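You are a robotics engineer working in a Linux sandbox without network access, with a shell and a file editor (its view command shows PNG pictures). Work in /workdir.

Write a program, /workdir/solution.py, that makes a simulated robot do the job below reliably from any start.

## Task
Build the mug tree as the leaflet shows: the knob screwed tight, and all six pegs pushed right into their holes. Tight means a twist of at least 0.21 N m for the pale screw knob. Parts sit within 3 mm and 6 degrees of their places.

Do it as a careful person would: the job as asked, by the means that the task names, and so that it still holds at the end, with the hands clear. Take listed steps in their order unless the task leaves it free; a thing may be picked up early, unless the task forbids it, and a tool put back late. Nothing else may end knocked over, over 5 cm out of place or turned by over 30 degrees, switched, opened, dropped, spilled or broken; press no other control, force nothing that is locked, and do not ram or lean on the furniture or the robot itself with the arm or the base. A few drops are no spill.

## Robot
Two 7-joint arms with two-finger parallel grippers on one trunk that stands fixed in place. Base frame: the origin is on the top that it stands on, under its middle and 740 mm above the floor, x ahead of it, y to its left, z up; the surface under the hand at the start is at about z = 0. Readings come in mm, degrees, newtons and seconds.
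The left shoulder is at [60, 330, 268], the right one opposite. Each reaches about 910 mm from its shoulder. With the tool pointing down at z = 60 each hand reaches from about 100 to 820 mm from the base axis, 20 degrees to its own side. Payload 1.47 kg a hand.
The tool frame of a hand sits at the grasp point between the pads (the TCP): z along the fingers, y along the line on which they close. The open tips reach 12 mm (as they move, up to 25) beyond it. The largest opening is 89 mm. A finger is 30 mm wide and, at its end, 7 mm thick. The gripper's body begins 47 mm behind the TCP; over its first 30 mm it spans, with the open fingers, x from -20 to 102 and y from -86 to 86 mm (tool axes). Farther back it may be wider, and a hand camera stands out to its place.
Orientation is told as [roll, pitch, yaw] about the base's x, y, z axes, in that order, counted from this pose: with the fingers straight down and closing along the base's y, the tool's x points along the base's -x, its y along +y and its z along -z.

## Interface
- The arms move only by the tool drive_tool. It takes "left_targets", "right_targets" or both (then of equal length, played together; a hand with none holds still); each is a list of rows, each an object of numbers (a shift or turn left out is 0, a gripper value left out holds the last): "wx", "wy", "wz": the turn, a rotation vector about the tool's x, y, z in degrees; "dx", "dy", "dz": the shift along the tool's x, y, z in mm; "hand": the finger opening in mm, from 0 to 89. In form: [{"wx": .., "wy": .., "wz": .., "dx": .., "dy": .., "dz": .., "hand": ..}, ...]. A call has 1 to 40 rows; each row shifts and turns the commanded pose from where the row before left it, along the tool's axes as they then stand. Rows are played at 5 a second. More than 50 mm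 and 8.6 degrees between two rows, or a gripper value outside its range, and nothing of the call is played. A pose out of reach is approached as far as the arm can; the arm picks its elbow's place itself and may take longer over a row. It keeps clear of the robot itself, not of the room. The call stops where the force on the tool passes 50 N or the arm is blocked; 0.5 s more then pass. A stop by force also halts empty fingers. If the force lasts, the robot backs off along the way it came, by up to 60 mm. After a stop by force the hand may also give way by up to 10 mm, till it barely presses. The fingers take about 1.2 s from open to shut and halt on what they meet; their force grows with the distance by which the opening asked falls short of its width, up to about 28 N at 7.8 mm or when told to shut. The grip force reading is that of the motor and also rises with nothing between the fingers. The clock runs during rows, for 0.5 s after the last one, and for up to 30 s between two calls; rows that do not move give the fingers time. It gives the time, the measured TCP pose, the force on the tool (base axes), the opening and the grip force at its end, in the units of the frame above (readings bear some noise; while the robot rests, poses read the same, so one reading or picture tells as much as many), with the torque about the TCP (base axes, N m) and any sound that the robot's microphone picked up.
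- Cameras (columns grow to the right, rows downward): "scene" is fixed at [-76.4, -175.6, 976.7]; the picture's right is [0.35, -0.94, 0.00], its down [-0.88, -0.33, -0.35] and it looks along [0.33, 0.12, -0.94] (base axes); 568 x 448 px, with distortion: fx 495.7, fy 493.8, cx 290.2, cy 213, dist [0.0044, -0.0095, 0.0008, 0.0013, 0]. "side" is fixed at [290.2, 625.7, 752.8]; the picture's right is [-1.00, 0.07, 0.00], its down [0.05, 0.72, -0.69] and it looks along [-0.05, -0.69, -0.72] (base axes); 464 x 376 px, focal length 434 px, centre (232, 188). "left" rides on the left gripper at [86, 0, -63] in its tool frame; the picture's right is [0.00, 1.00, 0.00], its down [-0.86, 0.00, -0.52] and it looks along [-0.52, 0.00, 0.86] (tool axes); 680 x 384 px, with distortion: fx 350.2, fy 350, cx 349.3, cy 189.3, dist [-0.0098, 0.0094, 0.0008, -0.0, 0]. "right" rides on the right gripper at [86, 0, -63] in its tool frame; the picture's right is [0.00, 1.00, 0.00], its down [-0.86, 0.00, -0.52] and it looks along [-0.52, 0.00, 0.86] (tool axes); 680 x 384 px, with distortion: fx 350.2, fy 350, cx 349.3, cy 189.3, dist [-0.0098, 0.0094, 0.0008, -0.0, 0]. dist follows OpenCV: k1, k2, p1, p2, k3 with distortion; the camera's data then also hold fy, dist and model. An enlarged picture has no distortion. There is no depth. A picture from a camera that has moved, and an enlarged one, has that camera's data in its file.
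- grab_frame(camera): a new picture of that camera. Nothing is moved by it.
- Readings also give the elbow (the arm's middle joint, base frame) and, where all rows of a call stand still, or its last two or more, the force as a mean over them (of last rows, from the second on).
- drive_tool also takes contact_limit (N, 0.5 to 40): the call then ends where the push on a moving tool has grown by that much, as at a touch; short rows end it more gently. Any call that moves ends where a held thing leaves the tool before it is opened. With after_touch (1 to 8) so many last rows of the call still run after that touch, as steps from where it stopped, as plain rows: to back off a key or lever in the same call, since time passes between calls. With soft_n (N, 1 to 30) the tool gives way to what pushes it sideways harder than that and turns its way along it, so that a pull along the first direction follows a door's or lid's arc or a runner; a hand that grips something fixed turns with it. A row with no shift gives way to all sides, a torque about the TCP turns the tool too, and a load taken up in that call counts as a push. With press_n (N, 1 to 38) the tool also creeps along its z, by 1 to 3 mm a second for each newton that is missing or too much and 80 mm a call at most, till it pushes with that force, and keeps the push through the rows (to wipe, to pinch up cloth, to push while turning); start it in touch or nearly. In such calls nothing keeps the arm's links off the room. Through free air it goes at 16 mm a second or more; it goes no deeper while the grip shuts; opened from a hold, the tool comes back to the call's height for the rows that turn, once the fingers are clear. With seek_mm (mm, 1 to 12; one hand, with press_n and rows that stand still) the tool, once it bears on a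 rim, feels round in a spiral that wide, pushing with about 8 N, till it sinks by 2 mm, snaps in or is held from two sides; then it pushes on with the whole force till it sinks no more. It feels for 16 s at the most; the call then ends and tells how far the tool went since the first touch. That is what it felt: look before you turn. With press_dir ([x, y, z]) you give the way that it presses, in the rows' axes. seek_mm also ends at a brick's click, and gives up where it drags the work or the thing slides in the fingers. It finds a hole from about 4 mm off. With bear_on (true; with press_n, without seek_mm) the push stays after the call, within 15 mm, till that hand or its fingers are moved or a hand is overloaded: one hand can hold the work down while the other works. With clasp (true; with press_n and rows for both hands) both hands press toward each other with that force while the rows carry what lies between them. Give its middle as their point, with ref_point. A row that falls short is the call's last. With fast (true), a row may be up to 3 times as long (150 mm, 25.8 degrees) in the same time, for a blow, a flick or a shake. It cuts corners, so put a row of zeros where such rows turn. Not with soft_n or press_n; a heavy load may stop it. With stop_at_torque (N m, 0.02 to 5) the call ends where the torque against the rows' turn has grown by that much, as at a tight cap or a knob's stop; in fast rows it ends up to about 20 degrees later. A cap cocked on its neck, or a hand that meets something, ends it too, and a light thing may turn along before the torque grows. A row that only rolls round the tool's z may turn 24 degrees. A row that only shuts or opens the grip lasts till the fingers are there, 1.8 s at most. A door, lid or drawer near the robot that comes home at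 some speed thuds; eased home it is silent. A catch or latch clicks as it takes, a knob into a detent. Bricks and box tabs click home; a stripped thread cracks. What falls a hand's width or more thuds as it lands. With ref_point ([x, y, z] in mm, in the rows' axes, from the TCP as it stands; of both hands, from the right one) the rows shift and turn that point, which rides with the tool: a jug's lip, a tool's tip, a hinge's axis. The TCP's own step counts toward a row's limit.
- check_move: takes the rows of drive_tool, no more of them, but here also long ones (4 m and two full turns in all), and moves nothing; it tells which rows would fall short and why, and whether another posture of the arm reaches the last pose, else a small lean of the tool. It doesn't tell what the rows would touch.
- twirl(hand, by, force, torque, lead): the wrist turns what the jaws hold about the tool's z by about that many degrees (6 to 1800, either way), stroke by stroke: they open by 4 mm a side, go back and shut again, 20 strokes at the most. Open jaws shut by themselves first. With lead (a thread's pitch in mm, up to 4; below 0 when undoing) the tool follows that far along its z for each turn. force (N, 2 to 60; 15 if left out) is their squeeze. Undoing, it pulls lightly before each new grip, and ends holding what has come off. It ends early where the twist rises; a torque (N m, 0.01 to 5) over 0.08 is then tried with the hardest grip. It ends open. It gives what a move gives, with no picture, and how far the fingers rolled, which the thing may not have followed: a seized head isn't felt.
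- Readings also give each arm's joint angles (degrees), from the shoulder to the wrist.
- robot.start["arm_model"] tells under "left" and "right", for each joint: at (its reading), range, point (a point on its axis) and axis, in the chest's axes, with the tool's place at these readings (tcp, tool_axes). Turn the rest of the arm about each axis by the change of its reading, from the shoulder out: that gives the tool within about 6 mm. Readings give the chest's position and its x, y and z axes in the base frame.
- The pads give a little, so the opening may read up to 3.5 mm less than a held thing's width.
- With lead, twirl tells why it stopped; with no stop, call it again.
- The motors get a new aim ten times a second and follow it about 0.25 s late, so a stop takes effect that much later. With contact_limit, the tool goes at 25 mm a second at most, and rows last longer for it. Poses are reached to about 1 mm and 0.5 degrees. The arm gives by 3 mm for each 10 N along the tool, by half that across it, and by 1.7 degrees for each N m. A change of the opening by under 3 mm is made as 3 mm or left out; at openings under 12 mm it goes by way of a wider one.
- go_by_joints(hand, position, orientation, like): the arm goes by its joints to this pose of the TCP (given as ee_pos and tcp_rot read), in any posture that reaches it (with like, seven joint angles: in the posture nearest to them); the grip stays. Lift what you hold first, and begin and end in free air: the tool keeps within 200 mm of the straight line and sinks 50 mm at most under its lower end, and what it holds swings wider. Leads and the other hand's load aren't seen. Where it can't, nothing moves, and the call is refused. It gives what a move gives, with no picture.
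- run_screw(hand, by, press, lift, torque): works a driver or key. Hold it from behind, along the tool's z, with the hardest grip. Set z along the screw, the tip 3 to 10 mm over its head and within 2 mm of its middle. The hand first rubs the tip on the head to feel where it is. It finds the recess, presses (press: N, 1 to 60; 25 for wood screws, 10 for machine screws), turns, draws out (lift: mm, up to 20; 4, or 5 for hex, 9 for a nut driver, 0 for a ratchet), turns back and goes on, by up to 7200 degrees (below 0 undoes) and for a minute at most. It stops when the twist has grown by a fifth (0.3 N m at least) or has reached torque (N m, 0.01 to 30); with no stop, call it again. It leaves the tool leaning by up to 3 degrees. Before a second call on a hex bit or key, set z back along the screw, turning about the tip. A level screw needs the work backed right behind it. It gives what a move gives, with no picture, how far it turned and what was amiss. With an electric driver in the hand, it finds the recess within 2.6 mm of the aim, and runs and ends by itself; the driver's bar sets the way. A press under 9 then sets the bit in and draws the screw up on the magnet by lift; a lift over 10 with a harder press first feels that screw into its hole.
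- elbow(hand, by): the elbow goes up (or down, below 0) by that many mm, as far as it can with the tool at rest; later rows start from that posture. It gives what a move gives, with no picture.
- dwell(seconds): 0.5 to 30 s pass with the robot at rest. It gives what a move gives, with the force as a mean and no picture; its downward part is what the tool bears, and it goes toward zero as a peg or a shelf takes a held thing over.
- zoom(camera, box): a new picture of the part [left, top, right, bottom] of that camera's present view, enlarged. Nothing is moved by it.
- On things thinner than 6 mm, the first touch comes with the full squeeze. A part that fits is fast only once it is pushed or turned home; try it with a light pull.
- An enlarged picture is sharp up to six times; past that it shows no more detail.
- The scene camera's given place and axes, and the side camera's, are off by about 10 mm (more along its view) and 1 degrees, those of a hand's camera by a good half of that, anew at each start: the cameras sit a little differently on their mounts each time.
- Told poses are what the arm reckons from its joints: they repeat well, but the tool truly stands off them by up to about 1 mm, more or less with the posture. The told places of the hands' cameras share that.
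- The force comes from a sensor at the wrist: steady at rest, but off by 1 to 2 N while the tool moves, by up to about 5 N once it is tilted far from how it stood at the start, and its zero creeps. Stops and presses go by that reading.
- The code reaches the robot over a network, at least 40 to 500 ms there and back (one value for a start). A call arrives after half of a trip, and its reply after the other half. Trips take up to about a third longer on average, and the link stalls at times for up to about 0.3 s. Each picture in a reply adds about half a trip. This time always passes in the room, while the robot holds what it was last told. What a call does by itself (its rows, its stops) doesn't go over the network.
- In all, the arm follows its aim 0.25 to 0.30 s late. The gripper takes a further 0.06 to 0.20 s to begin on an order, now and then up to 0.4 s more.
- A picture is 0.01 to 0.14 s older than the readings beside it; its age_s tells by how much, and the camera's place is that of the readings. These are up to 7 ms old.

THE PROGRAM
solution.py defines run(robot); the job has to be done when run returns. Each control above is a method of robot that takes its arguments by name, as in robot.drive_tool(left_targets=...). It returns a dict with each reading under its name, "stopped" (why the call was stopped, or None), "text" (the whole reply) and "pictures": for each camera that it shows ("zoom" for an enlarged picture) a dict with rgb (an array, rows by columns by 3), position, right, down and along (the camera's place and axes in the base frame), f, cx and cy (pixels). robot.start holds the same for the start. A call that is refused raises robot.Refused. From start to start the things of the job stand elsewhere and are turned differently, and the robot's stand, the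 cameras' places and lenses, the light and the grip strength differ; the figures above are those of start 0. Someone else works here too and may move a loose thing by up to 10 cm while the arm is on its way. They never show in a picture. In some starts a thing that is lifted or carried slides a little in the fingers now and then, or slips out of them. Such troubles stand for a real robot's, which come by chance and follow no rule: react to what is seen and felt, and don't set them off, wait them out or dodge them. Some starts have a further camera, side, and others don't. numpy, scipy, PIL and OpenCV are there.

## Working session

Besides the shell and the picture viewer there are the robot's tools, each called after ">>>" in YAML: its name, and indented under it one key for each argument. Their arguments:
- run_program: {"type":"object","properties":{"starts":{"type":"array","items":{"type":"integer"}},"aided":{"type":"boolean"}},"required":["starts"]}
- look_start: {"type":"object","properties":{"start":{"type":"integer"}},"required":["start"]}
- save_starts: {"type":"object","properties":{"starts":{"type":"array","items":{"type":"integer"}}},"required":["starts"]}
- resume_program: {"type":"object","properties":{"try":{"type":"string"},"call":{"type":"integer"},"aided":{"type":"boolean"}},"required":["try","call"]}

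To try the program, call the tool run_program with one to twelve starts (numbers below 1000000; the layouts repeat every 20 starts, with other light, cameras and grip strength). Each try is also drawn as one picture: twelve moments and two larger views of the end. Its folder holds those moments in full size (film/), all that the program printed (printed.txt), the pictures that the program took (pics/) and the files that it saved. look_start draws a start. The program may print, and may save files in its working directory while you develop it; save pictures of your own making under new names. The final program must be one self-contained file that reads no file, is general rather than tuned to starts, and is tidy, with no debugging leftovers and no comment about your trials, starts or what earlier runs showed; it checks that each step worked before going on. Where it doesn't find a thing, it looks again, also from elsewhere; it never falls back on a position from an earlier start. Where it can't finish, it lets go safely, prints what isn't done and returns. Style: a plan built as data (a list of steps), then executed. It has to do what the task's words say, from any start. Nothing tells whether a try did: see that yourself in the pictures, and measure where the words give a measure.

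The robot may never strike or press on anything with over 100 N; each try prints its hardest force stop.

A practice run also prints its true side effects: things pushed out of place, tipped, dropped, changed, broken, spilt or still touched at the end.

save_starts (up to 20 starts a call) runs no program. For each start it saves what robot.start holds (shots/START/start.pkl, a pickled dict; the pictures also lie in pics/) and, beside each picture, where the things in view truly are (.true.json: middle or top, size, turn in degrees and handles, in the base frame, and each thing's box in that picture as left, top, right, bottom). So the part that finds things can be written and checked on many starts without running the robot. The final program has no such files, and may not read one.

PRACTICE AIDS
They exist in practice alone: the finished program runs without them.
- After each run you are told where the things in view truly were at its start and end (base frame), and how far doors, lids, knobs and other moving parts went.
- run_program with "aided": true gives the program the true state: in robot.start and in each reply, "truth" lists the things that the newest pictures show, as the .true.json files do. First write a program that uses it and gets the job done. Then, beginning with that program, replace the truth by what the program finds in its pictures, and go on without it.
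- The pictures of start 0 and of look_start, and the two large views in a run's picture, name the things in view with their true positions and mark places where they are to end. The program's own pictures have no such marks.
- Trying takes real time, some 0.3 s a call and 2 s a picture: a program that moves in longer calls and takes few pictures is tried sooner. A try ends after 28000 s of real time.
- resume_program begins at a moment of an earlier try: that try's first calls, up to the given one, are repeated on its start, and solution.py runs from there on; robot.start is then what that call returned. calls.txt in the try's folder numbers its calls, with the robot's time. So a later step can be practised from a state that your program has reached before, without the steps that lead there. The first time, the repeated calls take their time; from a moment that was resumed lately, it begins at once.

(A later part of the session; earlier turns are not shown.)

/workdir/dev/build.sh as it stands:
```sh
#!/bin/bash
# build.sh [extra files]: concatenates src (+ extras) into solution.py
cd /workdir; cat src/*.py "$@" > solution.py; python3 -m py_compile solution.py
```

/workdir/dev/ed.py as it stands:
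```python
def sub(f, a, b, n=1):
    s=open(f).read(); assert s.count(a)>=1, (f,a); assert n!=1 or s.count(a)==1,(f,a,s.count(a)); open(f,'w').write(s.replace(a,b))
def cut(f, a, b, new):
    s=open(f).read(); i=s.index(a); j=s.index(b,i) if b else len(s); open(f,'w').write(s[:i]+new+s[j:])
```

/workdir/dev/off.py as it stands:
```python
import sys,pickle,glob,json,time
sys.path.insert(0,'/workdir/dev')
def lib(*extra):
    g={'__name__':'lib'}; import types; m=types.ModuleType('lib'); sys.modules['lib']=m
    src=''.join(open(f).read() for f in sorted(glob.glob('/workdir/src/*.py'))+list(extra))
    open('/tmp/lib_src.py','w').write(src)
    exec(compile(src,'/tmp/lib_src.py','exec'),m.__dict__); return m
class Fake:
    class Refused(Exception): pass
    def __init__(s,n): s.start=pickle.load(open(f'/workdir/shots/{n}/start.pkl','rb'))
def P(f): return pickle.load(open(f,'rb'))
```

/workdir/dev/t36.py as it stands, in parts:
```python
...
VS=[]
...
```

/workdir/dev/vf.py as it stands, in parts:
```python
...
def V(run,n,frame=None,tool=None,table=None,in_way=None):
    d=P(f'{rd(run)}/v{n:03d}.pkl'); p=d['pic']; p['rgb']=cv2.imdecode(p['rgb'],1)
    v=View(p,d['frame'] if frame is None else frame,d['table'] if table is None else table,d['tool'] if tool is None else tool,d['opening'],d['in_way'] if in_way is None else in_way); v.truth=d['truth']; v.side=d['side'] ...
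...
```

```bash
cd /workdir; cat src/25_find.py src/30_room.py src/70_plan.py
```

```text
# ---------------------------------------------------------------- finding things

WORK_AREA = ((-90.0, -620.0), (720.0, 600.0))
BLOCK_TOP, SOCKET_FLOOR, SOCKET_PITCH = 28.0, 8.0, 48.0
LEAFLET_WIDTH, LEAFLET_HEIGHT, LEAFLET_RUN, LEAFLET_DEPTH = 420.0, 265.0, 134.0, 193.0
LEAFLET_FACE = np.array([(run, side * LEAFLET_WIDTH / 2, z) for side in (-1, 1)
                         for run, z in ((0, 0), (LEAFLET_RUN, LEAFLET_HEIGHT))])


def grid(low, high, step):
    return np.array(list(itertools.product(*[np.arange(a, b + 1e-6, step) for a, b in zip(low, high)], [0.0])))


def table_tones(views):
    """The usual tones of the table in front of the robot, if these views of one camera show enough of it."""
    places = grid((120, -340), (460, 400), 10)
    tones = np.concatenate([view.sample(view.tones, view.project(places))[view.shows(places)] for view in views])
    return np.median(tones, 0) if len(tones) > 100 else None


def likeness(view, shape, R, places, floor=0.0):
    """How well a picture shows the shape, turned by R, at each place (0 to 1), and how much of it is in sight.

    What is less than `floor` up the shape's axis is taken as hidden.
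    """
    profile = shape.profile[shape.profile[:, 1] >= floor]
    middle = places + R @ shape.middle
    sight = unit(middle - view.eye)
    side = unit(np.cross(sight, R[:, 2]))
    ways = heading(np.arange(0, 360, 22.5))
    ways = ways[:, :1] * side[:, None] + ways[:, 1:2] * np.cross(sight, side)[:, None]
    local = ways @ R
    r, z = np.moveaxis(profile[np.argmax(np.stack([norm(local[..., :2]), local[..., 2]], -1) @ profile.T, -1)], -1, 0)
    rim = (r[..., None] * unit(local * [1, 1, 0]) + z[..., None] * UP) @ R.T + places[:, None]
    heights = np.tile(np.linspace(profile[0, 1], shape.height, 6)[1:-1], 2)
    flanks = side[:, None] * np.repeat([1, -1], 4)[:, None]
    spine = places[:, None] + heights[:, None] * R[:, 2]
    rim = np.concatenate([rim, spine + flanks * np.interp(heights, *profile.T[::-1])[:, None]], 1)
    core = np.concatenate([0.5 * (rim[:, :16] + middle[:, None]), spine], 1)
    step = np.concatenate([ways, flanks], 1) * max(3.0, shape.radius / 14)
    inner, outer, core = view.project(rim - step), view.project(rim + step), view.project(core)
    weight = np.ones(rim.shape[:2])
    weight[:, 16:] = np.clip(shape.height * norm(np.cross(sight, R[:, 2])) / shape.radius / 2 - 0.7, 0, 2)[:, None]
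    shown = view.sample(view.clear, inner) * view.sample(view.clear, outer) * weight
    own = view.colours[shape.colour]
    score = view.sample(own, inner) * (0.4 + 0.6 * view.sample(own, core)) * (1 - view.sample(own, outer))
    return (score * shown).sum(1) / (shown.sum(1) + 1e-6), shown.sum(1) / weight.sum(1)


def standing(shape):
    """The frame of the shape as it stands over the origin; pegs stand in the sockets of their block."""
    return pose(UP * SOCKET_FLOOR * (shape is PEG))


def lying(shape, yaw):
    """The frame of the shape as it lies with its middle over the origin and its x up."""
    R = np.c_[UP, heading(yaw - 90), heading(yaw)]
    return pose_with(shape.middle, UP * (7.8 if shape is PEG else shape.radius), R)


def restings(thing):
    """The thing in all the ways in which it might rest at its place."""
    shape = thing.shape
    frames = [standing(shape)] + [lying(shape, yaw) for yaw in range(0, 360, 15)]
    frames += [turned(rotation([180, 0, 0]), shape.middle)] if shape is HUB else []
    return [Thing(shape, shifted(frame, thing.middle * [1, 1, 0])) for frame in frames]


def evidence(views, shape, frame, places):
    """How well all the pictures agree that the shape rests like this at each place."""
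    floor = BLOCK_TOP - SOCKET_FLOOR if shape is PEG and frame[2, 2] > 0.9 else 0.0
    scores, shown = np.array([likeness(view, shape, frame[:3, :3], places + frame[:3, 3], floor)
                              for view in views]).transpose(1, 0, 2)
    weights = np.clip(2 * shown - 0.6, 0, 1)
    return (scores * weights).sum(0) / (weights.sum(0) + 0.12), weights.sum(0)


def presence(view, thing):
    """How much of the thing's own colour a view shows on its axis."""
    spine = apply(thing.frame, UP * np.linspace(0.3, 0.9, 7)[:, None] * thing.shape.height)
    spine = spine[view.shows(spine)]
    return view.sample(view.colours[thing.shape.colour], view.project(spine)).mean() if len(spine) else 0.0


def candidates(views, shape, frames, places, most):
    """The places and ways of resting at which the shape shows best, as pairs of score and thing."""
    middles = places + apply(frames[0], shape.middle)
    hits = sum(view.sample(view.colours[shape.colour] * view.clear, view.project(middles)) for view in views)
    places = places[hits > 0.4 * np.maximum(sum(view.shows(middles) for view in views), 1)]
    if not len(places):
        return []
    scores = np.array([evidence(views, shape, frame, places)[0] for frame in frames])
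    best, found = scores.max(0), []
    while len(found) < most and best.max() > 0.2:
        k = np.argmax(best)
        found.append((best[k], Thing(shape, shifted(frames[np.argmax(scores[:, k])], places[k]))))
        best[norm(places - places[k]) < max(1.5 * shape.radius, 22)] = 0
    return found


def settle(views, thing, reach=4.0, hiding=()):
    """The thing where its edges show it to rest, and how well they agree."""
    spread = (reach, reach, 0, 0, 0, 0) if thing.upright else (reach, reach, 0, 0, 0, 8)
    found = fit(views, [thing], spread, hiding=[*hiding, *socket(thing)], reach=reach, holes=False)
    return thing.moved(found.motion), found.agreement


def socket(thing):
    """The wood that hides the lower end of a peg that stands in its block."""
    stands = thing.shape is PEG and thing.upright
    return [Thing(Turned("block", "pale", [(12, 0), (12, BLOCK_TOP - SOCKET_FLOOR)]), thing.frame)] if stands else []


def find_parts(views, wanted, places, may_lie):
    """As many of each shape as are wanted and can be seen, each blot of colour taken for one thing only."""
    rated = []
    for shape, count in wanted.items():
        ways = [[standing(shape)]]
        if shape in may_lie:
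            ways.append([lying(shape, yaw) for yaw in range(0, 360, 10 if shape is PEG else 20)])
        for frames in ways:
            for score, thing in candidates(views, shape, frames, places, count + 2):
                thing, agreement = settle(views, thing)
                rated.append((0.6 * score + 0.4 * agreement, thing))
    in_block = [thing for _, thing in rated if socket(thing)]
    for k, (score, thing) in enumerate(rated):
        if thing in in_block:
            neighbours = sum(abs(norm(thing.place - other.place) - SOCKET_PITCH) < 4 for other in in_block)
            rated[k] = score + 0.1 * min(neighbours, 2), thing
    found = []
    for score, thing in sorted(rated, key=lambda pair: -pair[0]):
        alone = all(norm((thing.middle - other.middle)[:2]) > thing.shape.radius + other.shape.radius for other in found)
        if score > 0.42 and alone and sum(other.shape is thing.shape for other in found) < wanted[thing.shape]:
            found.append(thing)
    return found


def find_foot(views):
    rated = []
    for score, disc in candidates(views, DISC, [np.eye(4)], grid(*WORK_AREA, 7), 3):
        foot, agreement = settle(views, Thing(FOOT, disc.frame), 7.0)
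        rated.append((score + agreement, foot))
    score, foot = max(rated, key=lambda pair: pair[0], default=(0, None))
    return foot if score > 0.7 else None


def find_mallet(views, places):
    rated = candidates(views, MALLET_HEAD, [np.eye(4)], places, 1)
    return [Thing(MALLET, head.frame) for score, head in rated if score > 0.35]


def find_leaflet(views):
    """The frame of the leaflet's stand: at the middle of its front edge, x pointing away from the reader."""
    slope = unit([LEAFLET_RUN, 0, LEAFLET_HEIGHT])
    half = np.array([LEAFLET_WIDTH, np.hypot(LEAFLET_RUN, LEAFLET_HEIGHT)]) / 2
    border = np.array([point for s in np.linspace(-0.85, 0.85, 5) for end in (-1, 1) for point in ((s, end), (end, s))])
    papers = [cv2.morphologyEx(view.colours["paper"], cv2.MORPH_CLOSE, np.ones((9, 9))) for view in views]
    trials = [(yaw, grid((300, -200), (850, 750), 25)) for yaw in range(-75, 76, 7)]
    for margin in (25.0, 9.0):
        rated = []
        for yaw, places in trials:
            flat = [border * half + np.where(np.abs(border) == 1, border, 0) * way * margin for way in (-1, 1)]
            inner, outer = ((points[:, :1] * [0, 1, 0] + (points[:, 1:] + half[1]) * slope) @ rotation(UP * yaw).T
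                            + places[:, None] for points in flat)
            votes = 0
            for view, paper in zip(views, papers):
                a, b = view.project(inner), view.project(outer)
                votes += (view.sample(view.clear, a) * view.sample(view.clear, b)
                          * (view.sample(paper, a) * (1 - view.sample(paper, b)) - 0.3)).sum(1)
            rated.append((votes.max(), yaw, places[np.argmax(votes)]))
        votes, yaw, place = max(rated, key=lambda item: item[0])
        trials = [(yaw + turn, grid(place[:2] - 35, place[:2] + 35, 5)) for turn in range(-10, 11, 2)]
    return pose(place, rotation(UP * yaw)) if votes > 4 else None


def find_wall(views):
    """The brick wall behind the table, as the level unit vector toward it and its distance; or None."""
    points, votes = [], []
    for view in views:
        pixels = grid((4, 4), view.size - 5, 5)[:, :2]
        floor = view.on_plane(pixels)
        vote = np.minimum(view.sample(cv2.blur(view.colours["red"], (17, 17)), pixels), 0.7) - 0.35
        points.append(floor)
        votes.append(vote * view.sample(view.clear, pixels) * (norm(floor - view.eye) < 3000))
    points, votes = np.concatenate(points), np.concatenate(votes)
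    rated = []
    for way in heading(np.arange(-90, 91, 2.0)):
        beyond = np.cumsum(np.histogram(np.minimum(points @ way, 1499), 240, (300, 1500), weights=votes)[0][::-1])[::-1]
        rated.append((beyond.max(), way, 300 + 5.0 * np.argmax(beyond)))
    votes, way, distance = max(rated, key=lambda item: item[0])
    return (way, distance) if votes > 12 else None


def hole_yaw(views, hub, doubt=60.0):
    """The hub turned so that its holes lie on the dark spots that the pictures show, and how dark those are."""
    turns = np.arange(-60, 60, 1.5)
    angles = (turns[:, None] + HOLE_BEARINGS).ravel()
    around = heading(np.arange(0, 360, 45.0))
    inner, outer = (apply(hub.frame, [hole_rim(angle, around * scale) for angle in angles]) for scale in (0.5, 1.6))
    votes = 0
    for view in views:
        bright = np.ascontiguousarray(view.tones[..., 2])
        a, b = view.project(inner), view.project(outer)
        facing = np.sum(unit(view.eye - inner.mean(1)) * (heading(angles) @ hub.frame[:3, :3].T), 1)
        darker = np.clip(view.sample(bright, b) - view.sample(bright, a), -0.5, 0.7) * view.sample(view.clear, b)
        votes += ((np.median(darker, 1) + darker.mean(1)) / 2 * np.clip(5 * facing - 0.5, 0, 1)).reshape(-1, 3).sum(1)
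    smooth = sum(np.roll(votes, k) for k in range(-3, 4))
    best = np.argmax(np.where(np.abs(turns) <= doubt, smooth, -np.inf))
    return Thing(HUB, hub.frame @ upright(0, turns[best])), votes[best]


def measure_holes(view, hub, doubt=60.0, hiding=()):
    """The hub, whose place is known, turned exactly as the rims of its holes show; None if no hole shows."""
    hub, darkness = hole_yaw([view], hub, doubt)
    if darkness < 0.18:
        return None
    trials = [Thing(HUB, hub.frame @ upright(0, turn)) for turn in (-4, 0, 4)]
    fits = [(fit([view], [trial], (0.5, 0.5, 0.5, 0, 0, 2), trial.frame, hiding, 1.5), trial) for trial in trials]
    found, trial = max(fits, key=lambda pair: pair[0].agreement)
    return trial.moved(found.motion)


# ---------------------------------------------------------------- routes

TRUNK = [(0, 0, 54, 0, 115), (45, 0, 42, 70, 115), (-75, 0, 45, 70, 115), (-25, 0, 40, 100, 250),
         (-65, 0, 42, 250, 400), (-110, 0, 45, 400, 560), (-150, 0, 45, 560, 720)]
CRUISE_HEIGHTS = (0.0, 210.0, 330.0, 410.0)
NEEDED_GAP, AMPLE_GAP = 4.0, 28.0
SAG = 25.0  # how far a load may slide down unnoticed on its way


@dataclass
class Obstacles:
    """Upright cylinders (x, y, radius, bottom, top), balls, the leaflet's frame and the wall."""
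    cylinders: list = field(default_factory=list)
    balls: list = field(default_factory=list)
    leaflet: np.ndarray = None
    wall: tuple = None

    def gap(self, balls):
        """How far each of these balls is from the nearest obstacle."""
        x, y, z, radius = np.moveaxis(balls.astype(np.float32), -1, 0)
        gap = z + np.float32(NEEDED_GAP - 1)
        gap = np.where(gap - radius > NEEDED_GAP + 6, 3 * gap - 2 * (radius + NEEDED_GAP + 6), gap)
        for cx, cy, r, bottom, top in np.float32(self.cylinders):
            out, over = np.hypot(x - cx, y - cy) - r, np.maximum(z - top, bottom - z)
            gap = np.minimum(gap, np.hypot(np.maximum(out, 0), np.maximum(over, 0))
                             + np.minimum(np.maximum(out, over), 0))
        for cx, cy, cz, r in np.float32(self.balls):
            gap = np.minimum(gap, np.sqrt((x - cx) ** 2 + (y - cy) ** 2 + (z - cz) ** 2) - r)
        if self.leaflet is not None:
            depth, side, _ = np.moveaxis(apply(inverse(self.leaflet), balls[..., :3]), -1, 0)
            face = unit([-LEAFLET_HEIGHT, LEAFLET_RUN]) @ [depth.ravel(), z.ravel()]
            stand = np.max([face.reshape(z.shape), z - LEAFLET_HEIGHT, np.abs(side) - LEAFLET_WIDTH / 2], 0)
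            gap = np.minimum(gap, stand - 4)
            if self.wall is None:  # then the wall may be right behind the leaflet
                gap = np.minimum(gap, LEAFLET_DEPTH + 10 - depth)
        if self.wall is not None:
            gap = np.minimum(gap, self.wall[1] - 15 - balls[..., :3] @ self.wall[0])
        return gap - radius


def arc(start, goal, centre, long_way, count):
    """Poses that swing about the shoulder from start to goal, the tool turning one way round or the other."""
    s = np.arange(1, count + 1) / count
    a, b = start[:3, 3] - centre, goal[:3, 3] - centre
    radius = norm(a[:2]) + s * (norm(b[:2]) - norm(a[:2]))
    path = np.tile(np.eye(4), (count, 1, 1))
    path[:, :3, 3] = centre + radius[:, None] * heading(bearing(a) + s * wrap(bearing(b) - bearing(a)))
    path[:, 2, 3] = start[2, 3] + s * (goal[2, 3] - start[2, 3])
    quaternion = Rotation.from_matrix(goal[:3, :3] @ start[:3, :3].T).as_quat()
    twist = wrap(2 * np.degrees(np.arctan2(quaternion[2], quaternion[3])))
    rest = rotation_vector(rotation(-UP * twist) @ goal[:3, :3] @ start[:3, :3].T)
    twist -= 360 * np.sign(twist) * long_way
    path[:, :3, :3] = rotation(s[:, None] * UP * twist) @ rotation(s[:, None] * rest) @ start[:3, :3]
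    return path


@dataclass
class Choices:
    """Manoeuvres (poses joined by straight moves) of which any one will do, and the things they may come close to."""
    manoeuvres: list
    close_to: list = ()
    costs: list = None


@dataclass
class Route:
    """A way to the first pose of a manoeuvre, the room along it, and the posture in which the manoeuvre ends."""
    choice: int
    path: np.ndarray
    gaps: np.ndarray
    work: np.ndarray
    joints: np.ndarray
    cost: float


class Planner:
    """Tries manoeuvres in thought, for reach and for room."""

    def __init__(self, arm, bench, opening=None, load=None, start=None):
        self.arm, self.linkage, self.bench = arm, arm.linkage, bench
        self.start, self.joints = start or (arm.aim, arm.joints)
        self.bare = hand_balls(arm.opening if opening is None else opening)
        self.loaded = self.bare
        if load:
            self.loaded = np.r_[self.bare, load.balls(), load.moved(pose(-SAG * self.start[2, :3])).balls()]

    def gaps(self, balls, paths, postures, obstacles):
        """The room that is left to the arm and to these balls of its hand, at each pose of each path."""
        hand = np.einsum("nkij,sj->nksi", paths[..., :3, :3], balls[:, :3]) + paths[..., None, :3, 3]
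        hand = np.concatenate([hand, np.broadcast_to(balls[:, 3:], hand.shape[:-1] + (1,))], -1)
        links = self.linkage.balls(postures.reshape(-1, 7)).reshape(paths.shape[:2] + (9, 4))
        gap = obstacles.gap(np.concatenate([hand, links[:, :, :6]], 2)).min(-1)
        base = Obstacles([(*self.linkage.shoulder[:2], 58.0, 0.0, 200.0)]).gap(hand).min(-1)
        apart = norm(hand[:, :, :6, None, :3] - links[:, :, None, 6:, :3])
        own = (apart - hand[:, :, :6, None, 3] - links[:, :, None, 6:, 3]).min((-1, -2))
        return np.minimum(np.minimum(gap, base), own + 8)

    def routes(self, choices, away=()):
        """Routes that work, the best first; if need be, as if some things were `away`."""
        obstacles, near = (self.bench.obstacles(self.arm, [*away, *more]) for more in ((), choices.close_to))
        ways, works, picks = [], [], []
        for choice, poses in enumerate(choices.manoeuvres):
            work = np.concatenate([poses[0][None]] + [line(a, b, 6) for a, b in zip(poses, poses[1:])])
            floor = -1.0
            for height in CRUISE_HEIGHTS:
                over = [shifted(T, UP * max(0.0, height - T[2, 3])) for T in (self.start, poses[0])]
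                if over[0][2, 3] + over[1][2, 3] < floor + 30:
                    continue
                floor = over[0][2, 3] + over[1][2, 3]
                for long_way in (False, True):
                    swing_round = arc(over[0], over[1], self.linkage.shoulder, long_way, 22)
                    if lengths(over[0], swing_round)[1].sum() < 325:
                        ways.append(np.concatenate([line(self.start, over[0], 6), swing_round,
                                                    line(over[1], poses[0], 7)]))
                        works.append(work)
                        picks.append(choice)
        if not ways:
            return []
        ways, works = np.array(ways), np.array(works)
        count = ways.shape[1]
        postures, short = self.linkage.follow(self.joints, np.concatenate([ways, works], 1))
        slack = self.linkage.slack(postures)
        jerk = np.abs(np.diff(postures, axis=1)).max((1, 2))
        least_slack = min(2.0, self.linkage.slack(self.joints) - 0.5)
        good = np.flatnonzero((short.max(1) < 2.5) & (slack[:, :count].min(1) > least_slack)
                              & (slack[:, count:].min(1) > 4) & (jerk < 32))
        if not len(good):
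            return []
        on_way = self.gaps(self.loaded, ways[good], postures[good, :count], obstacles)
        at_work = self.gaps(self.bare, works[good], postures[good, count:], near).min(1)
        here = self.gaps(self.loaded, self.start[None, None], self.joints[None, None], obstacles)[0, 0]
        found = []
        for k, gaps, work_gap in zip(good, on_way, at_work):
            shifts, turns = lengths(self.start, ways[k])
            run = np.cumsum(shifts + 2 * turns)
            wanted = np.minimum(min(here - 2, NEEDED_GAP) + run / 8, NEEDED_GAP + (run[-1] - run) / 8).clip(None, 20)
            if work_gap < NEEDED_GAP or (gaps < np.minimum(wanted, (wanted + NEEDED_GAP) / 2)).any():
                continue
            cost = np.maximum(shifts / ROW_SHIFT, turns / ROW_TURN).sum() / 5
            cost += 0.4 * max(0, AMPLE_GAP - work_gap) + 2 * max(0, (wanted - gaps).max())
            cost += 0.15 * max(0, 30 - slack[k, count:].min()) + 0.1 * max(0, jerk[k] - 15)
            cost += 0.03 * max(0, abs(postures[k, -1, 2]) - 45)
            cost += 0.3 * max(0, 40 - np.hypot(postures[k, 6:, 1], np.abs(postures[k, 6:, 2]) - 90).min())  # shoulder lock
            cost += 0 if choices.costs is None else choices.costs[picks[k]]
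            found.append(Route(picks[k], ways[k], gaps, works[k], postures[k, -1], float(cost)))
        return sorted(found, key=lambda route: route.cost)


# ---------------------------------------------------------------- the plan

TRIES = 12
PLAN = [
    ("find the parts", Builder.survey, [(KNOB,)]),
    ("lower hub onto the rod", Builder.stack, [HUB, SEATS["lower hub"]]),
    ("long spacer onto the rod", Builder.stack, [SPACER, SEATS["spacer"]]),
    ("upper hub onto the rod, its holes between the lower ones", Builder.stack, [HUB, SEATS["upper hub"]]),
    ("short collar onto the rod", Builder.stack, [COLLAR, SEATS["collar"]]),
    ("knob onto its thread", Builder.start_knob, []),
    ("knob tight", Builder.tighten_knob, []),
    *[(f"lower peg {number}", Builder.fit_peg, [0]) for number in (1, 2, 3)],
    *[(f"upper peg {number}", Builder.fit_peg, [1]) for number in (1, 2, 3)],
    ("hands clear", Builder.withdraw, []),
]


def carry_out(builder, name, action, arguments):
    """Does one step, trying again after trouble. Returns whether it is done."""
    troubles = []
    while len(troubles) < TRIES:
        try:
            if troubles:
                builder.recover(troubles)
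            action(builder, *arguments)
            return True
        except Trouble as trouble:
            troubles.append(trouble)
            print(f"{name}: {trouble}")
    return False


def run(robot):
    builder = Builder(robot)
    for number, step in enumerate(PLAN):
        if not carry_out(builder, *step):
            carry_out(builder, *PLAN[-1])
            print("Not done:", "; ".join(name for name, _, _ in PLAN[number:-1]) or step[0])
            return
    print("The mug tree is built.")
```

```bash
cd /workdir; cat dev/t36.py; echo ------; cat dev/t35.py; echo -----; cat dev/spy.py; cat dev/lg.sh
```

```text
# profile calibration of stack parts from views with truth: python3 dev/t36.py shape
import sys,pickle,re; sys.path.insert(0,'/workdir/dev')
from vf import *
name=sys.argv[1]; S0=SH[name]; RUNS=('021_start60','021_start71','021_start73','020_start44','021_start67')
KEY={'hub':'hub','spacer':'spacer','collar':'collar','knob':'knob','foot':'foot'}
def scene(v):
    out=[]; foot=[t for t in v.truth if 'foot' in t['name']]
    for t in v.truth:
        nm=t['name'].split()[-1]; c=np.array(t['centre'])
        if nm in KEY and t['tilt']==0:
            sh=SH[nm]; z=0 if nm=='foot' else c[2]-sh.height/2; out.append(Thing(sh,upright([*c[:2],z],t['yaw'])))
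            if nm=='foot': out.append(Thing(ROD,upright([*c[:2],0])))
        elif nm=='peg' and foot and t['tilt']>40 and c[2]>100:
            out.append(Thing(PEG,pose_with(PEG.middle,c,rotation(UP*bearing(c-foot[0]['centre']))@rotation([0,t['tilt'],0]))))
    return out
VS=[]
for run in RUNS:
    for l in open(f'{rd(run)}/log.txt'):
        m=re.search(r' PIC (\d+) \w+ (\S+)',l)
        if not m or 'views_from' in m[2] or (run.endswith('67') and int(m[1])>43): continue
        kind=m[2].split('>')[-2]
        if kind=='measure_load' and 'fit_peg' in m[2]: continue
        v=V(run,int(m[1])); sc=scene(v)
        for t in sc:
            if t.shape is S0 and norm(t.middle-v.eye)<(260 if name!='foot' else 400) and (v.shows(t.middle) or norm(t.middle-v.tool[:3,3])<40):
                VS.append((v,kind+('*' if t.place[2]>5 and norm(t.middle-v.tool[:3,3])<30 else ''),t.frame,[u for u in sc if u is not t]))
rng=np.random.default_rng(0); kinds=sorted({k for _,k,_,_ in VS}); VS=[x for k in kinds for x in [y for y in VS if y[1]==k][::max(1,sum(y[1]==k for y in VS)//14)]]
prof=np.array(eval(sys.argv[2]),float) if len(sys.argv)>2 else S0.profile.copy(); n=len(prof); off=np.zeros((len(VS),5)); prior=prof.copy(); sig=np.ones((n,2))*[.5,1.]; sig[0,1]=sig[-1,1]=.01
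def frame(T,o): return T@pose(S0.middle)@pose(o[:3],rotation([o[3],o[4],0]))@pose(-S0.middle)
def report(tag):
    for kind in kinds:
        o=[[(T[:3,:3]@f[:3])@unit(apply(T,S0.middle)-v.eye),f[2]] for (v,k,T,_),f in zip(VS,off) if k==kind]
        print('  ',tag,kind,len(o),'along sight / axial: mean',np.mean(o,0),'sd',np.std(o,0))
for it,win in enumerate((2,1.2,.8,1.2,1.0,.8,.6,.6)):
    sh=Turned(name,S0.colour,prof); rows=[]; rhs=[]; W=[]
    for j,(v,kind,T0,oth) in enumerate(VS):
        T=frame(T0,off[j]); th=Thing(sh,T); e=visible_edges(v,[th],oth,bore=False,holes=False); loc=apply(inverse(T),e.points)
        if len(loc)<10: continue
        pix,cl=v.find_edges(e,win); nm=v.normals(e); px=v.depth(e.points)/v.focal[0]; miss=np.sum((pix-v.project(e.points))*nm,1)*px
        q=np.c_[norm(loc[:,:2]),loc[:,2]]; a,b=prof[:-1],prof[1:]; t=np.clip(np.einsum('nkj,kj->nk',q[:,None]-a,b-a)/np.sum((b-a)**2,1),0,1); k=np.argmin(norm(q[:,None]-a-t[...,None]*(b-a)),1); t=t[np.arange(len(k)),k]
        N=e.normals@T[:3,:3]; way=unit(loc*[1,1,0]); J=np.zeros((len(k),2*n+5*len(VS))); ii=np.arange(len(k))
        for kk,w in((k,1-t),(k+1,t)): J[ii,2*kk]+=w*np.sum(N*way,1); J[ii,2*kk+1]+=w*N[:,2]
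        c=2*n+5*j; J[:,c:c+3]=N; J[:,c+3:c+5]=np.radians(np.cross(loc-S0.middle,N)[:,:2])
        noise=.08+.35*px; w=.25*cl/(1+(miss/(noise+win/8))**2)**2/noise**2; rows.append(J); rhs.append(miss); W.append(w)
    J=np.concatenate(rows); y=np.concatenate(rhs); w=np.concatenate(W)
    s=np.r_[sig.ravel()*(1 if it>2 else 1e-3),np.tile([1.,1.,.7,.2,.2],len(VS))]; cur=np.r_[(prof-prior).ravel(),off.ravel()]
    d=np.linalg.solve(J.T@(w[:,None]*J)+np.diag(s**-2.),J.T@(w*y)-cur/s**2); prof=prof+d[:2*n].reshape(n,2); off+=d[2*n:].reshape(-1,5)
    if it in(2,7): print(name,it,'rms',np.sqrt((w*y**2).sum()/w.sum()).round(3),'sumw',int(w.sum())); report('old' if it==2 else 'new')
print([tuple(p) for p in prior.round(2).tolist()]); print([tuple(p) for p in prof.round(2).tolist()])
------
import sys,re; sys.path.insert(0,'/workdir/dev')
from vf import *
def sw(T): return np.degrees(np.arctan2(-T[0,2],-T[2,2]))
for run in sys.argv[1:]:
    print('####',run); log=open(f'{rd(run)}/log.txt').read().split('\n'); fits=P(f'{rd(run)}/fits.pkl'); load=None
    for i,l in enumerate(log):
        m=re.search(r'fit#(\d+)',l)
        if not m or fits[int(m[1])]['things'][0][0]!='peg': continue
        f=F(run,int(m[1])); v=f['views'][0]; old=f['things'][0].moved(f['motion']); c=[t for t in v.truth if 'dark' in t['name']]
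        if not c: continue
        if 'confirm' in l:
            th=f['things'][0] if 'inspect' in l else th; th,ag=settle([v],th,9 if 'inspect' in l else 4,[h for h in f['hiding'] if h.shape.name!='block'])
            tr=min(c,key=lambda t:norm(t['centre']-th.middle)); e=(th.middle-tr['centre'])@v.tool[:3,:3]
            if 'inspect' in l: e0=e
            else: load=th.moved(inverse(v.tool)); load=load.moved(pose([0,-load.middle[1],0])); load=load.facing_camera(); s0=sw(load.frame); cnt=0; print('GRASP',l[:7],'lean %.0f'%s0,'inspect err',e0.round(1),'confirm err',e.round(1),'ag %.2f'%ag)
        elif 'measure_held' in l and load is not None:
            cnt+=1; load,ag=measure_held(v,load); tool=P(f'{rd(run)}/v{v.n:03d}.pkl')['tool']; W=load.moved(tool); tr=min(c,key=lambda t:norm(t['centre']-W.middle))
            e=load.middle-apply(inverse(tool),tr['centre']); side=np.cross([0,1,0],load.axis); d=old.place-load.place
            if cnt<=4: print(f'   v{v.n} swivel {sw(load.frame)-s0:5.1f} err side {e@side:5.1f} axial {e@load.axis:5.1f} y {e[1]:4.1f} ag {ag:.2f} tilt {np.degrees(np.arccos(W.axis[2])):.1f}/{tr["tilt"]} | old-new tip side {d@side:5.1f} axial {d@load.axis:5.1f} swivel {sw(old.frame)-sw(load.frame):5.1f}')
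-----


# ======== dev spy
import sys as _sys, pickle as _pickle, time as _time, traceback as _tb
np.set_printoptions(suppress=True, linewidth=250, precision=1, sign=' ')
_log = open('log.txt', 'w'); _S = dict(pic=0, clock=0, rig=None, truth=[], meta={}, fits=[], t0=_time.time(), b=None)
def LOG(*a): print(f"{_S['clock']:6.1f}", *a, file=_log, flush=True)
def _who(n=3):
    skip = ('drive', 'follow', 'call', 'spy_call', 'carry_out', 'spy_carry', 'run', '_who', 'spy_fit', 'spy_look', '<lambda>', '<listcomp>', '<module>', 'spy_can', 'take_any')
    return '>'.join([f.name for f in _tb.extract_stack() if f.filename.endswith(('solution.py', 'lib_src.py')) and f.name not in skip][-n:])
def _true(T): return [(t['name'].split()[-1], *map(int, t['centre']), int(t['yaw']), t['tilt']) for t in T if 'leaf' not in t['name']]
_call = Rig.call
def spy_call(self, control, **k):
    r = _call(self, control, **k); _S['clock'] = r.get('clock', _S['clock']); _S['rig'] = self; _S['last'] = r
    if control in ('grab_frame', 'zoom'):
        _S['pic'] += 1; _S['truth'] = r.get('truth') or []
        tree = [t for t in _true(_S['truth']) if t[3] > 90 or t[0] == 'foot']
        LOG(f"PIC {_S['pic']} {k['camera']} {_who()}", str(tree).replace(' ', '') if tree else '')
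    else:
        for a in self.arms:
            if a.side + '_targets' in k or k.get('hand') == a.side or control == 'dwell':
                o = {x: (y if isinstance(y, (bool, str)) else np.round(y, 2).tolist()) for x, y in k.items() if 'targets' not in x and x != 'hand'}
                extra = [l[:150] for l in r['text'].split('\n') if l and not l.startswith(('left_', 'right_', 'chest', 'clock', 'left joints', 'right joints', 'stopped'))]
                LOG(f"{a.side[0]} {_who()} n{len(k.get(a.side + '_targets', []))} {o or ''} p{a.pose[:3, 3]} F{a.force} tw{a.twist:.2f} o{a.opening} J{a.joints.round().astype(int)}", 'STOP ' + r['stopped'][:90] if r['stopped'] else '', extra or '')
    return r
Rig.call = spy_call
_can = Arm.can_follow
def spy_can(self, path):
    ok = _can(self, path)
    if not ok:
        rows = rows_for(self.aim, resample(self.aim, path, 100, 20)[:ROWS_A_CALL])
        LOG('REFUSED', self.side, _who(), path[-1][:3, 3], path[-1][:3, 2], len(rows), self.rig.robot.check_move(**{f"{self.side}_targets": rows})["text"][:500].replace('\n', ' | '))
    return ok
Arm.can_follow = spy_can
_look = Camera.look
def spy_look(self, *a, **k):
    v = _look(self, *a, **k); v.n = _S['pic']; p = dict(list(_S['last']['pictures'].values())[0]); p['rgb'] = cv2.imencode('.png', p['rgb'])[1]
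    _pickle.dump(dict(pic=p, side=self.arm.side, frame=v.frame, table=v.table, tool=v.tool, opening=v.opening, in_way=v.in_way, truth=_S['truth']), open(f'v{v.n:03d}.pkl', 'wb'))
    return v
Camera.look = spy_look
_fit = fit
def _th(ts): return [(t.shape.name if t.shape is not DISC else 'disc', t.frame.copy()) for t in ts]
def spy_fit(views, things, spread, about=None, hiding=(), reach=4.0, **marks):
    f = _fit(views, things, spread, about, hiding, reach, **marks); who = _who()
    if 'find_parts' not in who and 'rated' not in who and 'swivelled' not in who and 'attempt' not in who:
        c = things[0].middle
        LOG(f"   fit#{len(_S['fits'])} {who} v{[getattr(v, 'n', 0) for v in views]} {[t.shape.name for t in things]} d{apply(f.motion, c) - c} r{rotation_vector(f.motion[:3, :3])} -> {apply(f.motion, things[0].place)} yaw{things[0].moved(f.motion).yaw:.1f} ag{f.agreement:.2f} n{f.count}")
        _S['fits'].append(dict(views=[(getattr(v, 'n', 0), v.frame, v.tool, v.table, v.in_way) for v in views], things=_th(things), spread=spread, about=about, hiding=_th(hiding), reach=reach, marks=marks, motion=f.motion))
    return f
fit = spy_fit
_held = measure_held
def measure_held(view, load):
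    r, a = _held(view, load); LOG(f"   held v{getattr(view, 'n', 0)} {load.shape.name} {load.middle} -> {r.middle} turn{angle_between(r.axis, load.axis):.1f} ag{a:.2f}"); _S['fits'].append(dict(views=[(getattr(view, 'n', 0), view.frame, view.tool, view.table, view.in_way)], things=_th([load]), hiding=[], marks=dict(holes=False), motion=r.frame @ inverse(load.frame))); LOG(f"   fit#{len(_S['fits']) - 1} measure_held"); return r, a
_mount = camera_mount
def camera_mount(views):
    M, a = _mount(views); d = inverse(pose(CAMERA_PLACE, CAMERA_AXES)) @ M; LOG('MOUNT', d[:3, 3], rotation_vector(d[:3, :3]), round(a, 2)); return M, a
_stock = Bench.take_stock
def spy_stock(self, *a):
    _stock(self, *a); LOG('STOCK foot', self.foot.place[:2], [(t.shape.name, *t.middle.round().astype(int).tolist(), round(t.yaw if t.upright else bearing(t.axis))) for t in self.loose + self.bystanders], 'leaflet', None if self.leaflet is None else (self.leaflet[:2, 3], bearing(self.leaflet[:3, 0])), 'wall', self.wall)
Bench.take_stock = spy_stock
_carry = carry_out; _marks = []
def spy_carry(b, name, *a):
    LOG('=====', name); _S['b'] = b
    try: return _carry(b, name, *a)
    finally:
        _marks.append(round(_S['clock'])); _pickle.dump(_S['fits'], open('fits.pkl', 'wb'))
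carry_out = spy_carry
_init = Trouble.__init__
def _tinit(self, *a): LOG('!!!!!', type(self).__name__, *a); _init(self, *a)
Trouble.__init__ = _tinit
_run = run
def run(robot):
    _pickle.dump(dict(robot.start), open('start.pkl', 'wb'))
    try: _run(robot)
    finally: print(_marks, 'real %.0f cpu %.0f' % (_time.time() - _S['t0'], _time.process_time()))
#!/bin/bash
# lg.sh RUN t0 t1 : compact log
awk -v a=$2 -v b=$3 '$1>=a && $1<=b' /workdir/runs/$1/log.txt | sed -E 's/STOP stopped in //; s/\((left|right) hand\): //; s/the force on the tool changed.*/TOUCH/; s/the torque grew.*/TORQUE/; s/; the commanded pose.*//; s/\{.contact_limit.: ([0-9.]+)\}/c\1/; s/\{.stop_at_torque.: ([0-9.]+)\}/t\1/; s/ \[.stops so far.*//; s/>move n/ n/; s/ +/ /g; s/\[ /[/g; s/ \]/]/g' | { if [ -z "$J" ]; then sed -E 's/ J\[[^]]*\]//'; else cat; fi; } | { if [ -z "$T" ]; then sed -E '/ PIC /s/ \[\(.*//'; else cat; fi; } | cut -c1-${W:-190}
```

```bash
cd /workdir; python3 - <<'E'
import sys; sys.path.insert(0,'dev')
from ed import *
sub('dev/t36.py',"VS.append((v,kind+","VS.append(((run,int(m[1])),kind+")
sub('dev/t36.py',"prof=np.array(eval","VS=[(V(*a),b,c,d) for a,b,c,d in VS]; print(len(VS),flush=True)\nprof=np.array(eval")
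sub('dev/t36.py',"//14)]]","//9)]]")
E
cat dev/vf.py | head -30; dev/build.sh; time python3 dev/t36.py hub
```

```text
# view/redo logged fits: python3 dev/vf.py RUN fit#...   (red = prior, green = result)
import sys,os; sys.path.insert(0,'/workdir/dev')
from off import *
if 'lib' not in sys.modules: lib()
L=sys.modules['lib']; from lib import *
np.set_printoptions(suppress=True,linewidth=200,precision=2)
SH={s.name:s for s in (HUB,SPACER,COLLAR,KNOB,PEG,FOOT,ROD)}; SH['disc']=DISC; SH['block']=Turned("block","pale",[(12,0),(12,20)])
def rd(run): return run if '/' in run else glob.glob(f'/workdir/runs/{run}')[0]
def V(run,n,frame=None,tool=None,table=None,in_way=None):
    d=P(f'{rd(run)}/v{n:03d}.pkl'); p=d['pic']; p['rgb']=cv2.imdecode(p['rgb'],1)
    v=View(p,d['frame'] if frame is None else frame,d['table'] if table is None else table,d['tool'] if tool is None else tool,d['opening'],d['in_way'] if in_way is None else in_way); v.truth=d['truth']; v.side=d['side']; v.n=n; return v
_f={}
def F(run,k):
    if run not in _f: _f[run]=P(f'{rd(run)}/fits.pkl')
    f=dict(_f[run][k]); f['views']=[V(run,*a) for a in f['views']]
    for key in('things','hiding'): f[key]=[Thing(SH[n],T) for n,T in f[key] if n in SH]
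    return f
def img(v,scale=1):
    im=(255*np.clip((v.light-6)/255,0,1)**.7).astype(np.uint8)[...,::-1].copy()
    return cv2.resize(im,None,fx=scale,fy=scale,interpolation=cv2.INTER_CUBIC)
def dots(im,v,pts,c,scale=1):
    for q in (v.project(pts)+.5)*scale-.5: cv2.circle(im,tuple(np.round(np.clip(q,-999,9999)*8).astype(int)),9,c,-1,cv2.LINE_AA,3)
def show(ims,cols=2):
    h=max(i.shape[0] for i in ims); w=max(i.shape[1] for i in ims); out=np.zeros((h*(-(-len(ims)//cols)),w*min(cols,len(ims)),3),np.uint8)
    for k,i in enumerate(ims): out[k//cols*h:k//cols*h+i.shape[0],k%cols*w:k%cols*w+i.shape[1]]=i
    cv2.imwrite('/workdir/dev/m.png',out)
def drawfit(f,scale=1,motion=None):
    out=[]
    for v in f['views']:
        im=img(v,scale)
103
hub 2 rms 0.123 sumw 37861
   old fit_peg 12 along sight / axial: mean [ 0.54 -0.28] sd [0.42 0.27]
   old measure_load 9 along sight / axial: mean [-0.17  0.29] sd [0.24 0.35]
   old measure_load* 16 along sight / axial: mean [0.8  0.21] sd [0.34 0.39]
   old over_knob 10 along sight / axial: mean [-0.19  0.25] sd [0.36 0.33]
   old sight_hole 10 along sight / axial: mean [0.19 0.03] sd [0.36 0.21]
   old stack 10 along sight / axial: mean [0.74 0.15] sd [0.61 0.29]
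   old stagger_hubs 8 along sight / axial: mean [0.74 0.05] sd [0.37 0.35]
   old take 13 along sight / axial: mean [ 0.96 -0.28] sd [0.52 0.33]
   old thread 4 along sight / axial: mean [-0.51  0.42] sd [0.28 0.19]
   old thread* 2 along sight / axial: mean [ 0.86 -0.07] sd [0.27 0.16]
   old turn_tree 9 along sight / axial: mean [-0.32  0.18] sd [0.33 0.2 ]
hub 7 rms 0.105 sumw 40267
   new fit_peg 12 along sight / axial: mean [ 0.1  -0.08] sd [0.52 0.26]
   new measure_load 9 along sight / axial: mean [-0.23  0.33] sd [0.25 0.34]
   new measure_load* 16 along sight / axial: mean [0.65 0.14] sd [0.4  0.38]
   new over_knob 10 along sight / axial: mean [-0.21  0.24] sd [0.37 0.34]
   new sight_hole 10 along sight / axial: mean [-0.29  0.2 ] sd [0.25 0.21]
   new stack 10 along sight / axial: mean [0.25 0.22] sd [0.74 0.3 ]
   new stagger_hubs 8 along sight / axial: mean [0.2  0.14] sd [0.42 0.35]
   new take 13 along sight / axial: mean [ 0.73 -0.22] sd [0.49 0.23]
   new thread 4 along sight / axial: mean [-0.61  0.5 ] sd [0.25 0.19]
   new thread* 2 along sight / axial: mean [ 0.53 -0.08] sd [0.12 0.23]
   new turn_tree 9 along sight / axial: mean [-0.3   0.17] sd [0.34 0.17]
[(21.7, 0.0), (28.2, 2.8), (28.9, 4.9), (29.0, 40.7), (27.8, 44.4), (24.3, 49.0), (20.9, 50.0)]
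[(21.42, 0.0), (28.04, 2.91), (28.89, 5.17), (28.97, 40.98), (27.89, 44.19), (24.09, 48.89), (20.6, 50.0)]
real	0m17.057s
user	0m17.730s
sys	0m1.040s
```

```bash
cd /workdir; for r in 021_start60 021_start71 021_start73 020_start44 021_start67; do echo "## $r"; t0=$(grep "===== knob onto" runs/$r/log.txt | awk '{print $1}'); W=170 dev/lg.sh $r $t0 2000 | grep -E "thread|start_knob" | grep -vE "fit#|PIC|held" | head -14; done
```

```text
## 021_start60
 194.8 ===== knob onto its thread
 284.2 r thread>sight_rod n1 p[268.9 13.8 340.7] F[-0.3 -0.3 -0.4] tw0.01 o30.0 
 285.6 r thread>sight_rod n4 p[268.8 -66.2 341.1] F[-0.3 -0.4 -0.7] tw0.01 o30.0 
 287.1 r thread>steer n3 p[268.5 -27.1 338.6] F[-0.1 -0.5 -0.7] tw0.01 o30.0 
 288.2 r thread>steer n1 c8 p[269.6 -27.9 326.2] F[-0.3 -0.4 -0.3] tw0.02 o30.0 
 289.1 r thread>steer n1 c8 p[268.5 -27.7 320.4] F[-0.4 -0.4 -0.6] tw0.02 o30.0 
 290.6 r thread>sink n4 c8 p[268.3 -27.7 312.7] F[-1.3 -1.8 3.7] tw0.03 o30.0 
 299.2 r start_knob n40 p[269.3 -26.1 312.] F[-3.2 2.7 8.] tw0.04 o30.0 
 300.4 r start_knob n3 p[269.2 -26. 311.8] F[-1.8 3.3 7.4] tw0.04 o30.0 
 301.6 r start_knob n3 p[269.2 -27.5 312.2] F[-0.2 1.4 -3.1] tw-0.02 o30.0 
 302.9 r start_knob>rest n3 p[269.1 -27.2 312.1] F[-0.3 1. -3.7] tw-0.02 o30.0 
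 303.9 r start_knob n2 p[268.8 -26.8 312.] F[0.4 1.9 2.5] tw-0.00 o30.0 
 305.1 r start_knob>rest n3 p[268.9 -26.8 311.9] F[0.5 2.1 2.1] tw-0.01 o30.0 
 306.3 r start_knob>release>set_fingers n1 p[269.4 -28.3 309.9] F[-0.5 -0.5 0.] tw0.02 o54.8 
## 021_start71
 246.4 ===== knob onto its thread
 272.8 r thread>sight_rod n1 p[197.2 115.2 340.9] F[0. 0.3 -0.5] tw-0.01 o30.0 
 274.2 r thread>sight_rod n4 p[190.2 34.9 340.3] F[-0.2 0.2 -0.2] tw-0.03 o30.0 
 275.8 r thread>steer n3 p[194.2 76.8 338.1] F[-0.4 0.2 -0.3] tw-0.02 o30.0 
 276.9 r thread>steer n1 c8 p[194.6 75.5 326.2] F[-0.2 -0.1 0.] tw-0.01 o30.0 
 277.8 r thread>steer n1 c8 p[194.2 76.2 320.1] F[-0.2 0.1 -0.2] tw-0.02 o30.0 
 279.2 r thread>sink n4 c8 p[194.4 76.3 312.5] F[-0.8 -2. 5.4] tw-0.01 o30.0 
 286.8 r start_knob n34 p[193.3 76.8 311.2] F[-0.8 -0.2 7.] tw-0.04 o30.0 
 288.0 r start_knob n3 p[192.6 76.1 311.6] F[0.2 2. -1.7] tw-0.02 o30.0 
 289.2 r start_knob>rest n3 p[192.6 76.1 311.5] F[-0.2 1.7 -2.7] tw-0.02 o30.0 
 290.2 r start_knob n2 p[192.9 76.6 311.3] F[0.4 2.3 1.4] tw-0.01 o30.0 
 291.4 r start_knob>rest n3 p[192.9 76.4 311.4] F[0.1 2.6 2.] tw0.00 o30.0 
 292.8 r start_knob>release>set_fingers n1 p[192.6 76. 309.7] F[-0.2 0.2 -0.2] tw-0.02 o54.9 
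## 021_start73
 205.1 ===== knob onto its thread
 230.4 r thread>sight_rod n1 p[321.9 208.7 341.8] F[0. 0.2 -0.3] tw-0.00 o30.4 
 232.0 r thread>sight_rod n4 p[281.6 138.8 341.1] F[0. 0. -0.1] tw-0.00 o30.4 
 233.8 r thread>steer n3 p[302.1 173.8 338.2] F[0.1 0.1 -0.2] tw-0.01 o30.4 
 234.9 r thread>steer n1 c8 p[302.3 171.4 328.1] F[0.1 0.1 -0.3] tw0.01 o30.4 
 236.1 r thread>steer n1 c8 p[301.3 172.7 320.5] F[-0.6 0.4 0.5] tw0.01 o30.4 
 237.6 r thread>sink n4 c8 p[301.7 173. 312.9] F[0.6 -0.6 3.1] tw0.01 o30.4 
 244.3 r start_knob n30 p[301. 173.7 311.5] F[0.7 2.2 3.8] tw0.02 o29.9 
 245.5 r start_knob n3 p[301. 173.4 311.6] F[0.3 1.2 -3.3] tw-0.00 o29.9 
 246.8 r start_knob>rest n3 p[301. 173.4 311.6] F[0.2 0.7 -5.6] tw-0.00 o29.9 
 247.9 r start_knob n2 p[300.9 173.3 311.6] F[0.2 2. 0.7] tw-0.01 o29.9 
 249.3 r start_knob>rest n3 p[300.9 173.2 311.6] F[0.2 2.9 2.9] tw0.00 o29.9 
 250.8 r start_knob>release>set_fingers n1 p[301. 173. 310.7] F[0. 0.3 0.1] tw0.00 o54.7 
## 020_start44
 216.5 ===== knob onto its thread
 281.0 r thread>go>travel n17 p[238.8 165. 342.9] F[0.3 0. -0.1] tw-0.01 o31.2 
 282.9 r start_knob>thread n4 p[218.1 87.5 342.2] F[-0.1 -0.1 -0.1] tw0.01 o31.2 
 285.1 r thread>steer n3 p[229.4 126.7 338.5] F[0.4 0.2 0.] tw-0.01 o31.2 
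 286.1 r thread>steer n1 p[229.2 125. 326.6] F[0.1 0. 0.] tw-0.01 o31.2 
 287.1 r thread>steer n1 p[229.1 125. 319.7] F[0.1 0. 0.] tw-0.00 o31.2 
 288.6 r thread>sink n4 c8 p[229. 126.2 313.] F[0. -1.3 6.1] tw-0.00 o31.2 
 295.9 r start_knob n32 p[228.6 126.6 311.8] F[1.7 -1.2 7.1] tw0.01 o31.2 
 297.3 r start_knob n3 p[228.2 126.8 311.9] F[1.8 -0.5 -1.3] tw-0.03 o31.2 
 298.7 r start_knob>rest n3 p[228.1 126.9 312.1] F[1.6 -0.8 -2.2] tw-0.04 o31.2 
 299.9 r start_knob n2 p[228.6 126.4 311.9] F[1.7 -1.2 3.4] tw0.01 o31.2 
 301.2 r start_knob>rest n3 p[228.5 126.6 311.9] F[1.8 -2. 3.5] tw-0.01 o31.2 
 303.3 r start_knob>release>set_fingers n1 p[228.6 126.5 311.8] F[0.1 -0.2 0.2] tw-0.01 o54.4 
## 021_start67
 280.6 ===== knob onto its thread
 310.7 l thread>sight_rod n1 p[359. 314.8 341.] F[0.2 -0.3 0.5] tw-0.00 o31.4 
 312.1 l thread>sight_rod n4 p[312.5 249.4 339.8] F[0.5 -0.1 0.1] tw-0.00 o31.4 
 313.9 l thread>steer n3 p[337.4 282.5 338.3] F[0.1 -0.4 0.5] tw0.00 o31.4 
 315.0 l thread>steer n1 c8 p[336.4 283. 327.7] F[0.4 0. 0.4] tw-0.01 o31.4 
 316.0 l thread>steer n1 c8 p[336.8 281.5 319.9] F[0.2 0. 0.3] tw-0.01 o31.4 
 317.8 l thread>sink n4 c8 p[336.6 282.5 313.2] F[-0.6 0.4 -3.5] tw0.00 o31.4 row 4 TOUCH
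 326.5 l start_knob n40 p[337.3 283.2 312.3] F[-0.4 0.1 -2.3] tw-0.04 o31.4 
 327.8 l start_knob n3 p[337.4 282.9 312.1] F[0.7 -0.3 -3.] tw0.01 o31.4 
 329.0 l start_knob n3 p[336.8 282.1 315.5] F[0. -0.2 -8.1] tw-0.02 o31.4 
 330.3 l start_knob>rest n3 p[336.8 282.5 315.3] F[0.1 0. -7.] tw-0.01 o31.4 
 331.3 l start_knob n2 p[336.8 282.9 312.6] F[0.1 0.2 -7.4] tw-0.00 o31.4 
 332.6 l start_knob>rest n3 p[336.8 282.8 312.7] F[0.2 0.1 -7.2] tw-0.00 o31.4 
 333.9 l start_knob n3 p[336.5 282.6 339.6] F[0.3 0. -7.1] tw-0.01 o31.4 
```

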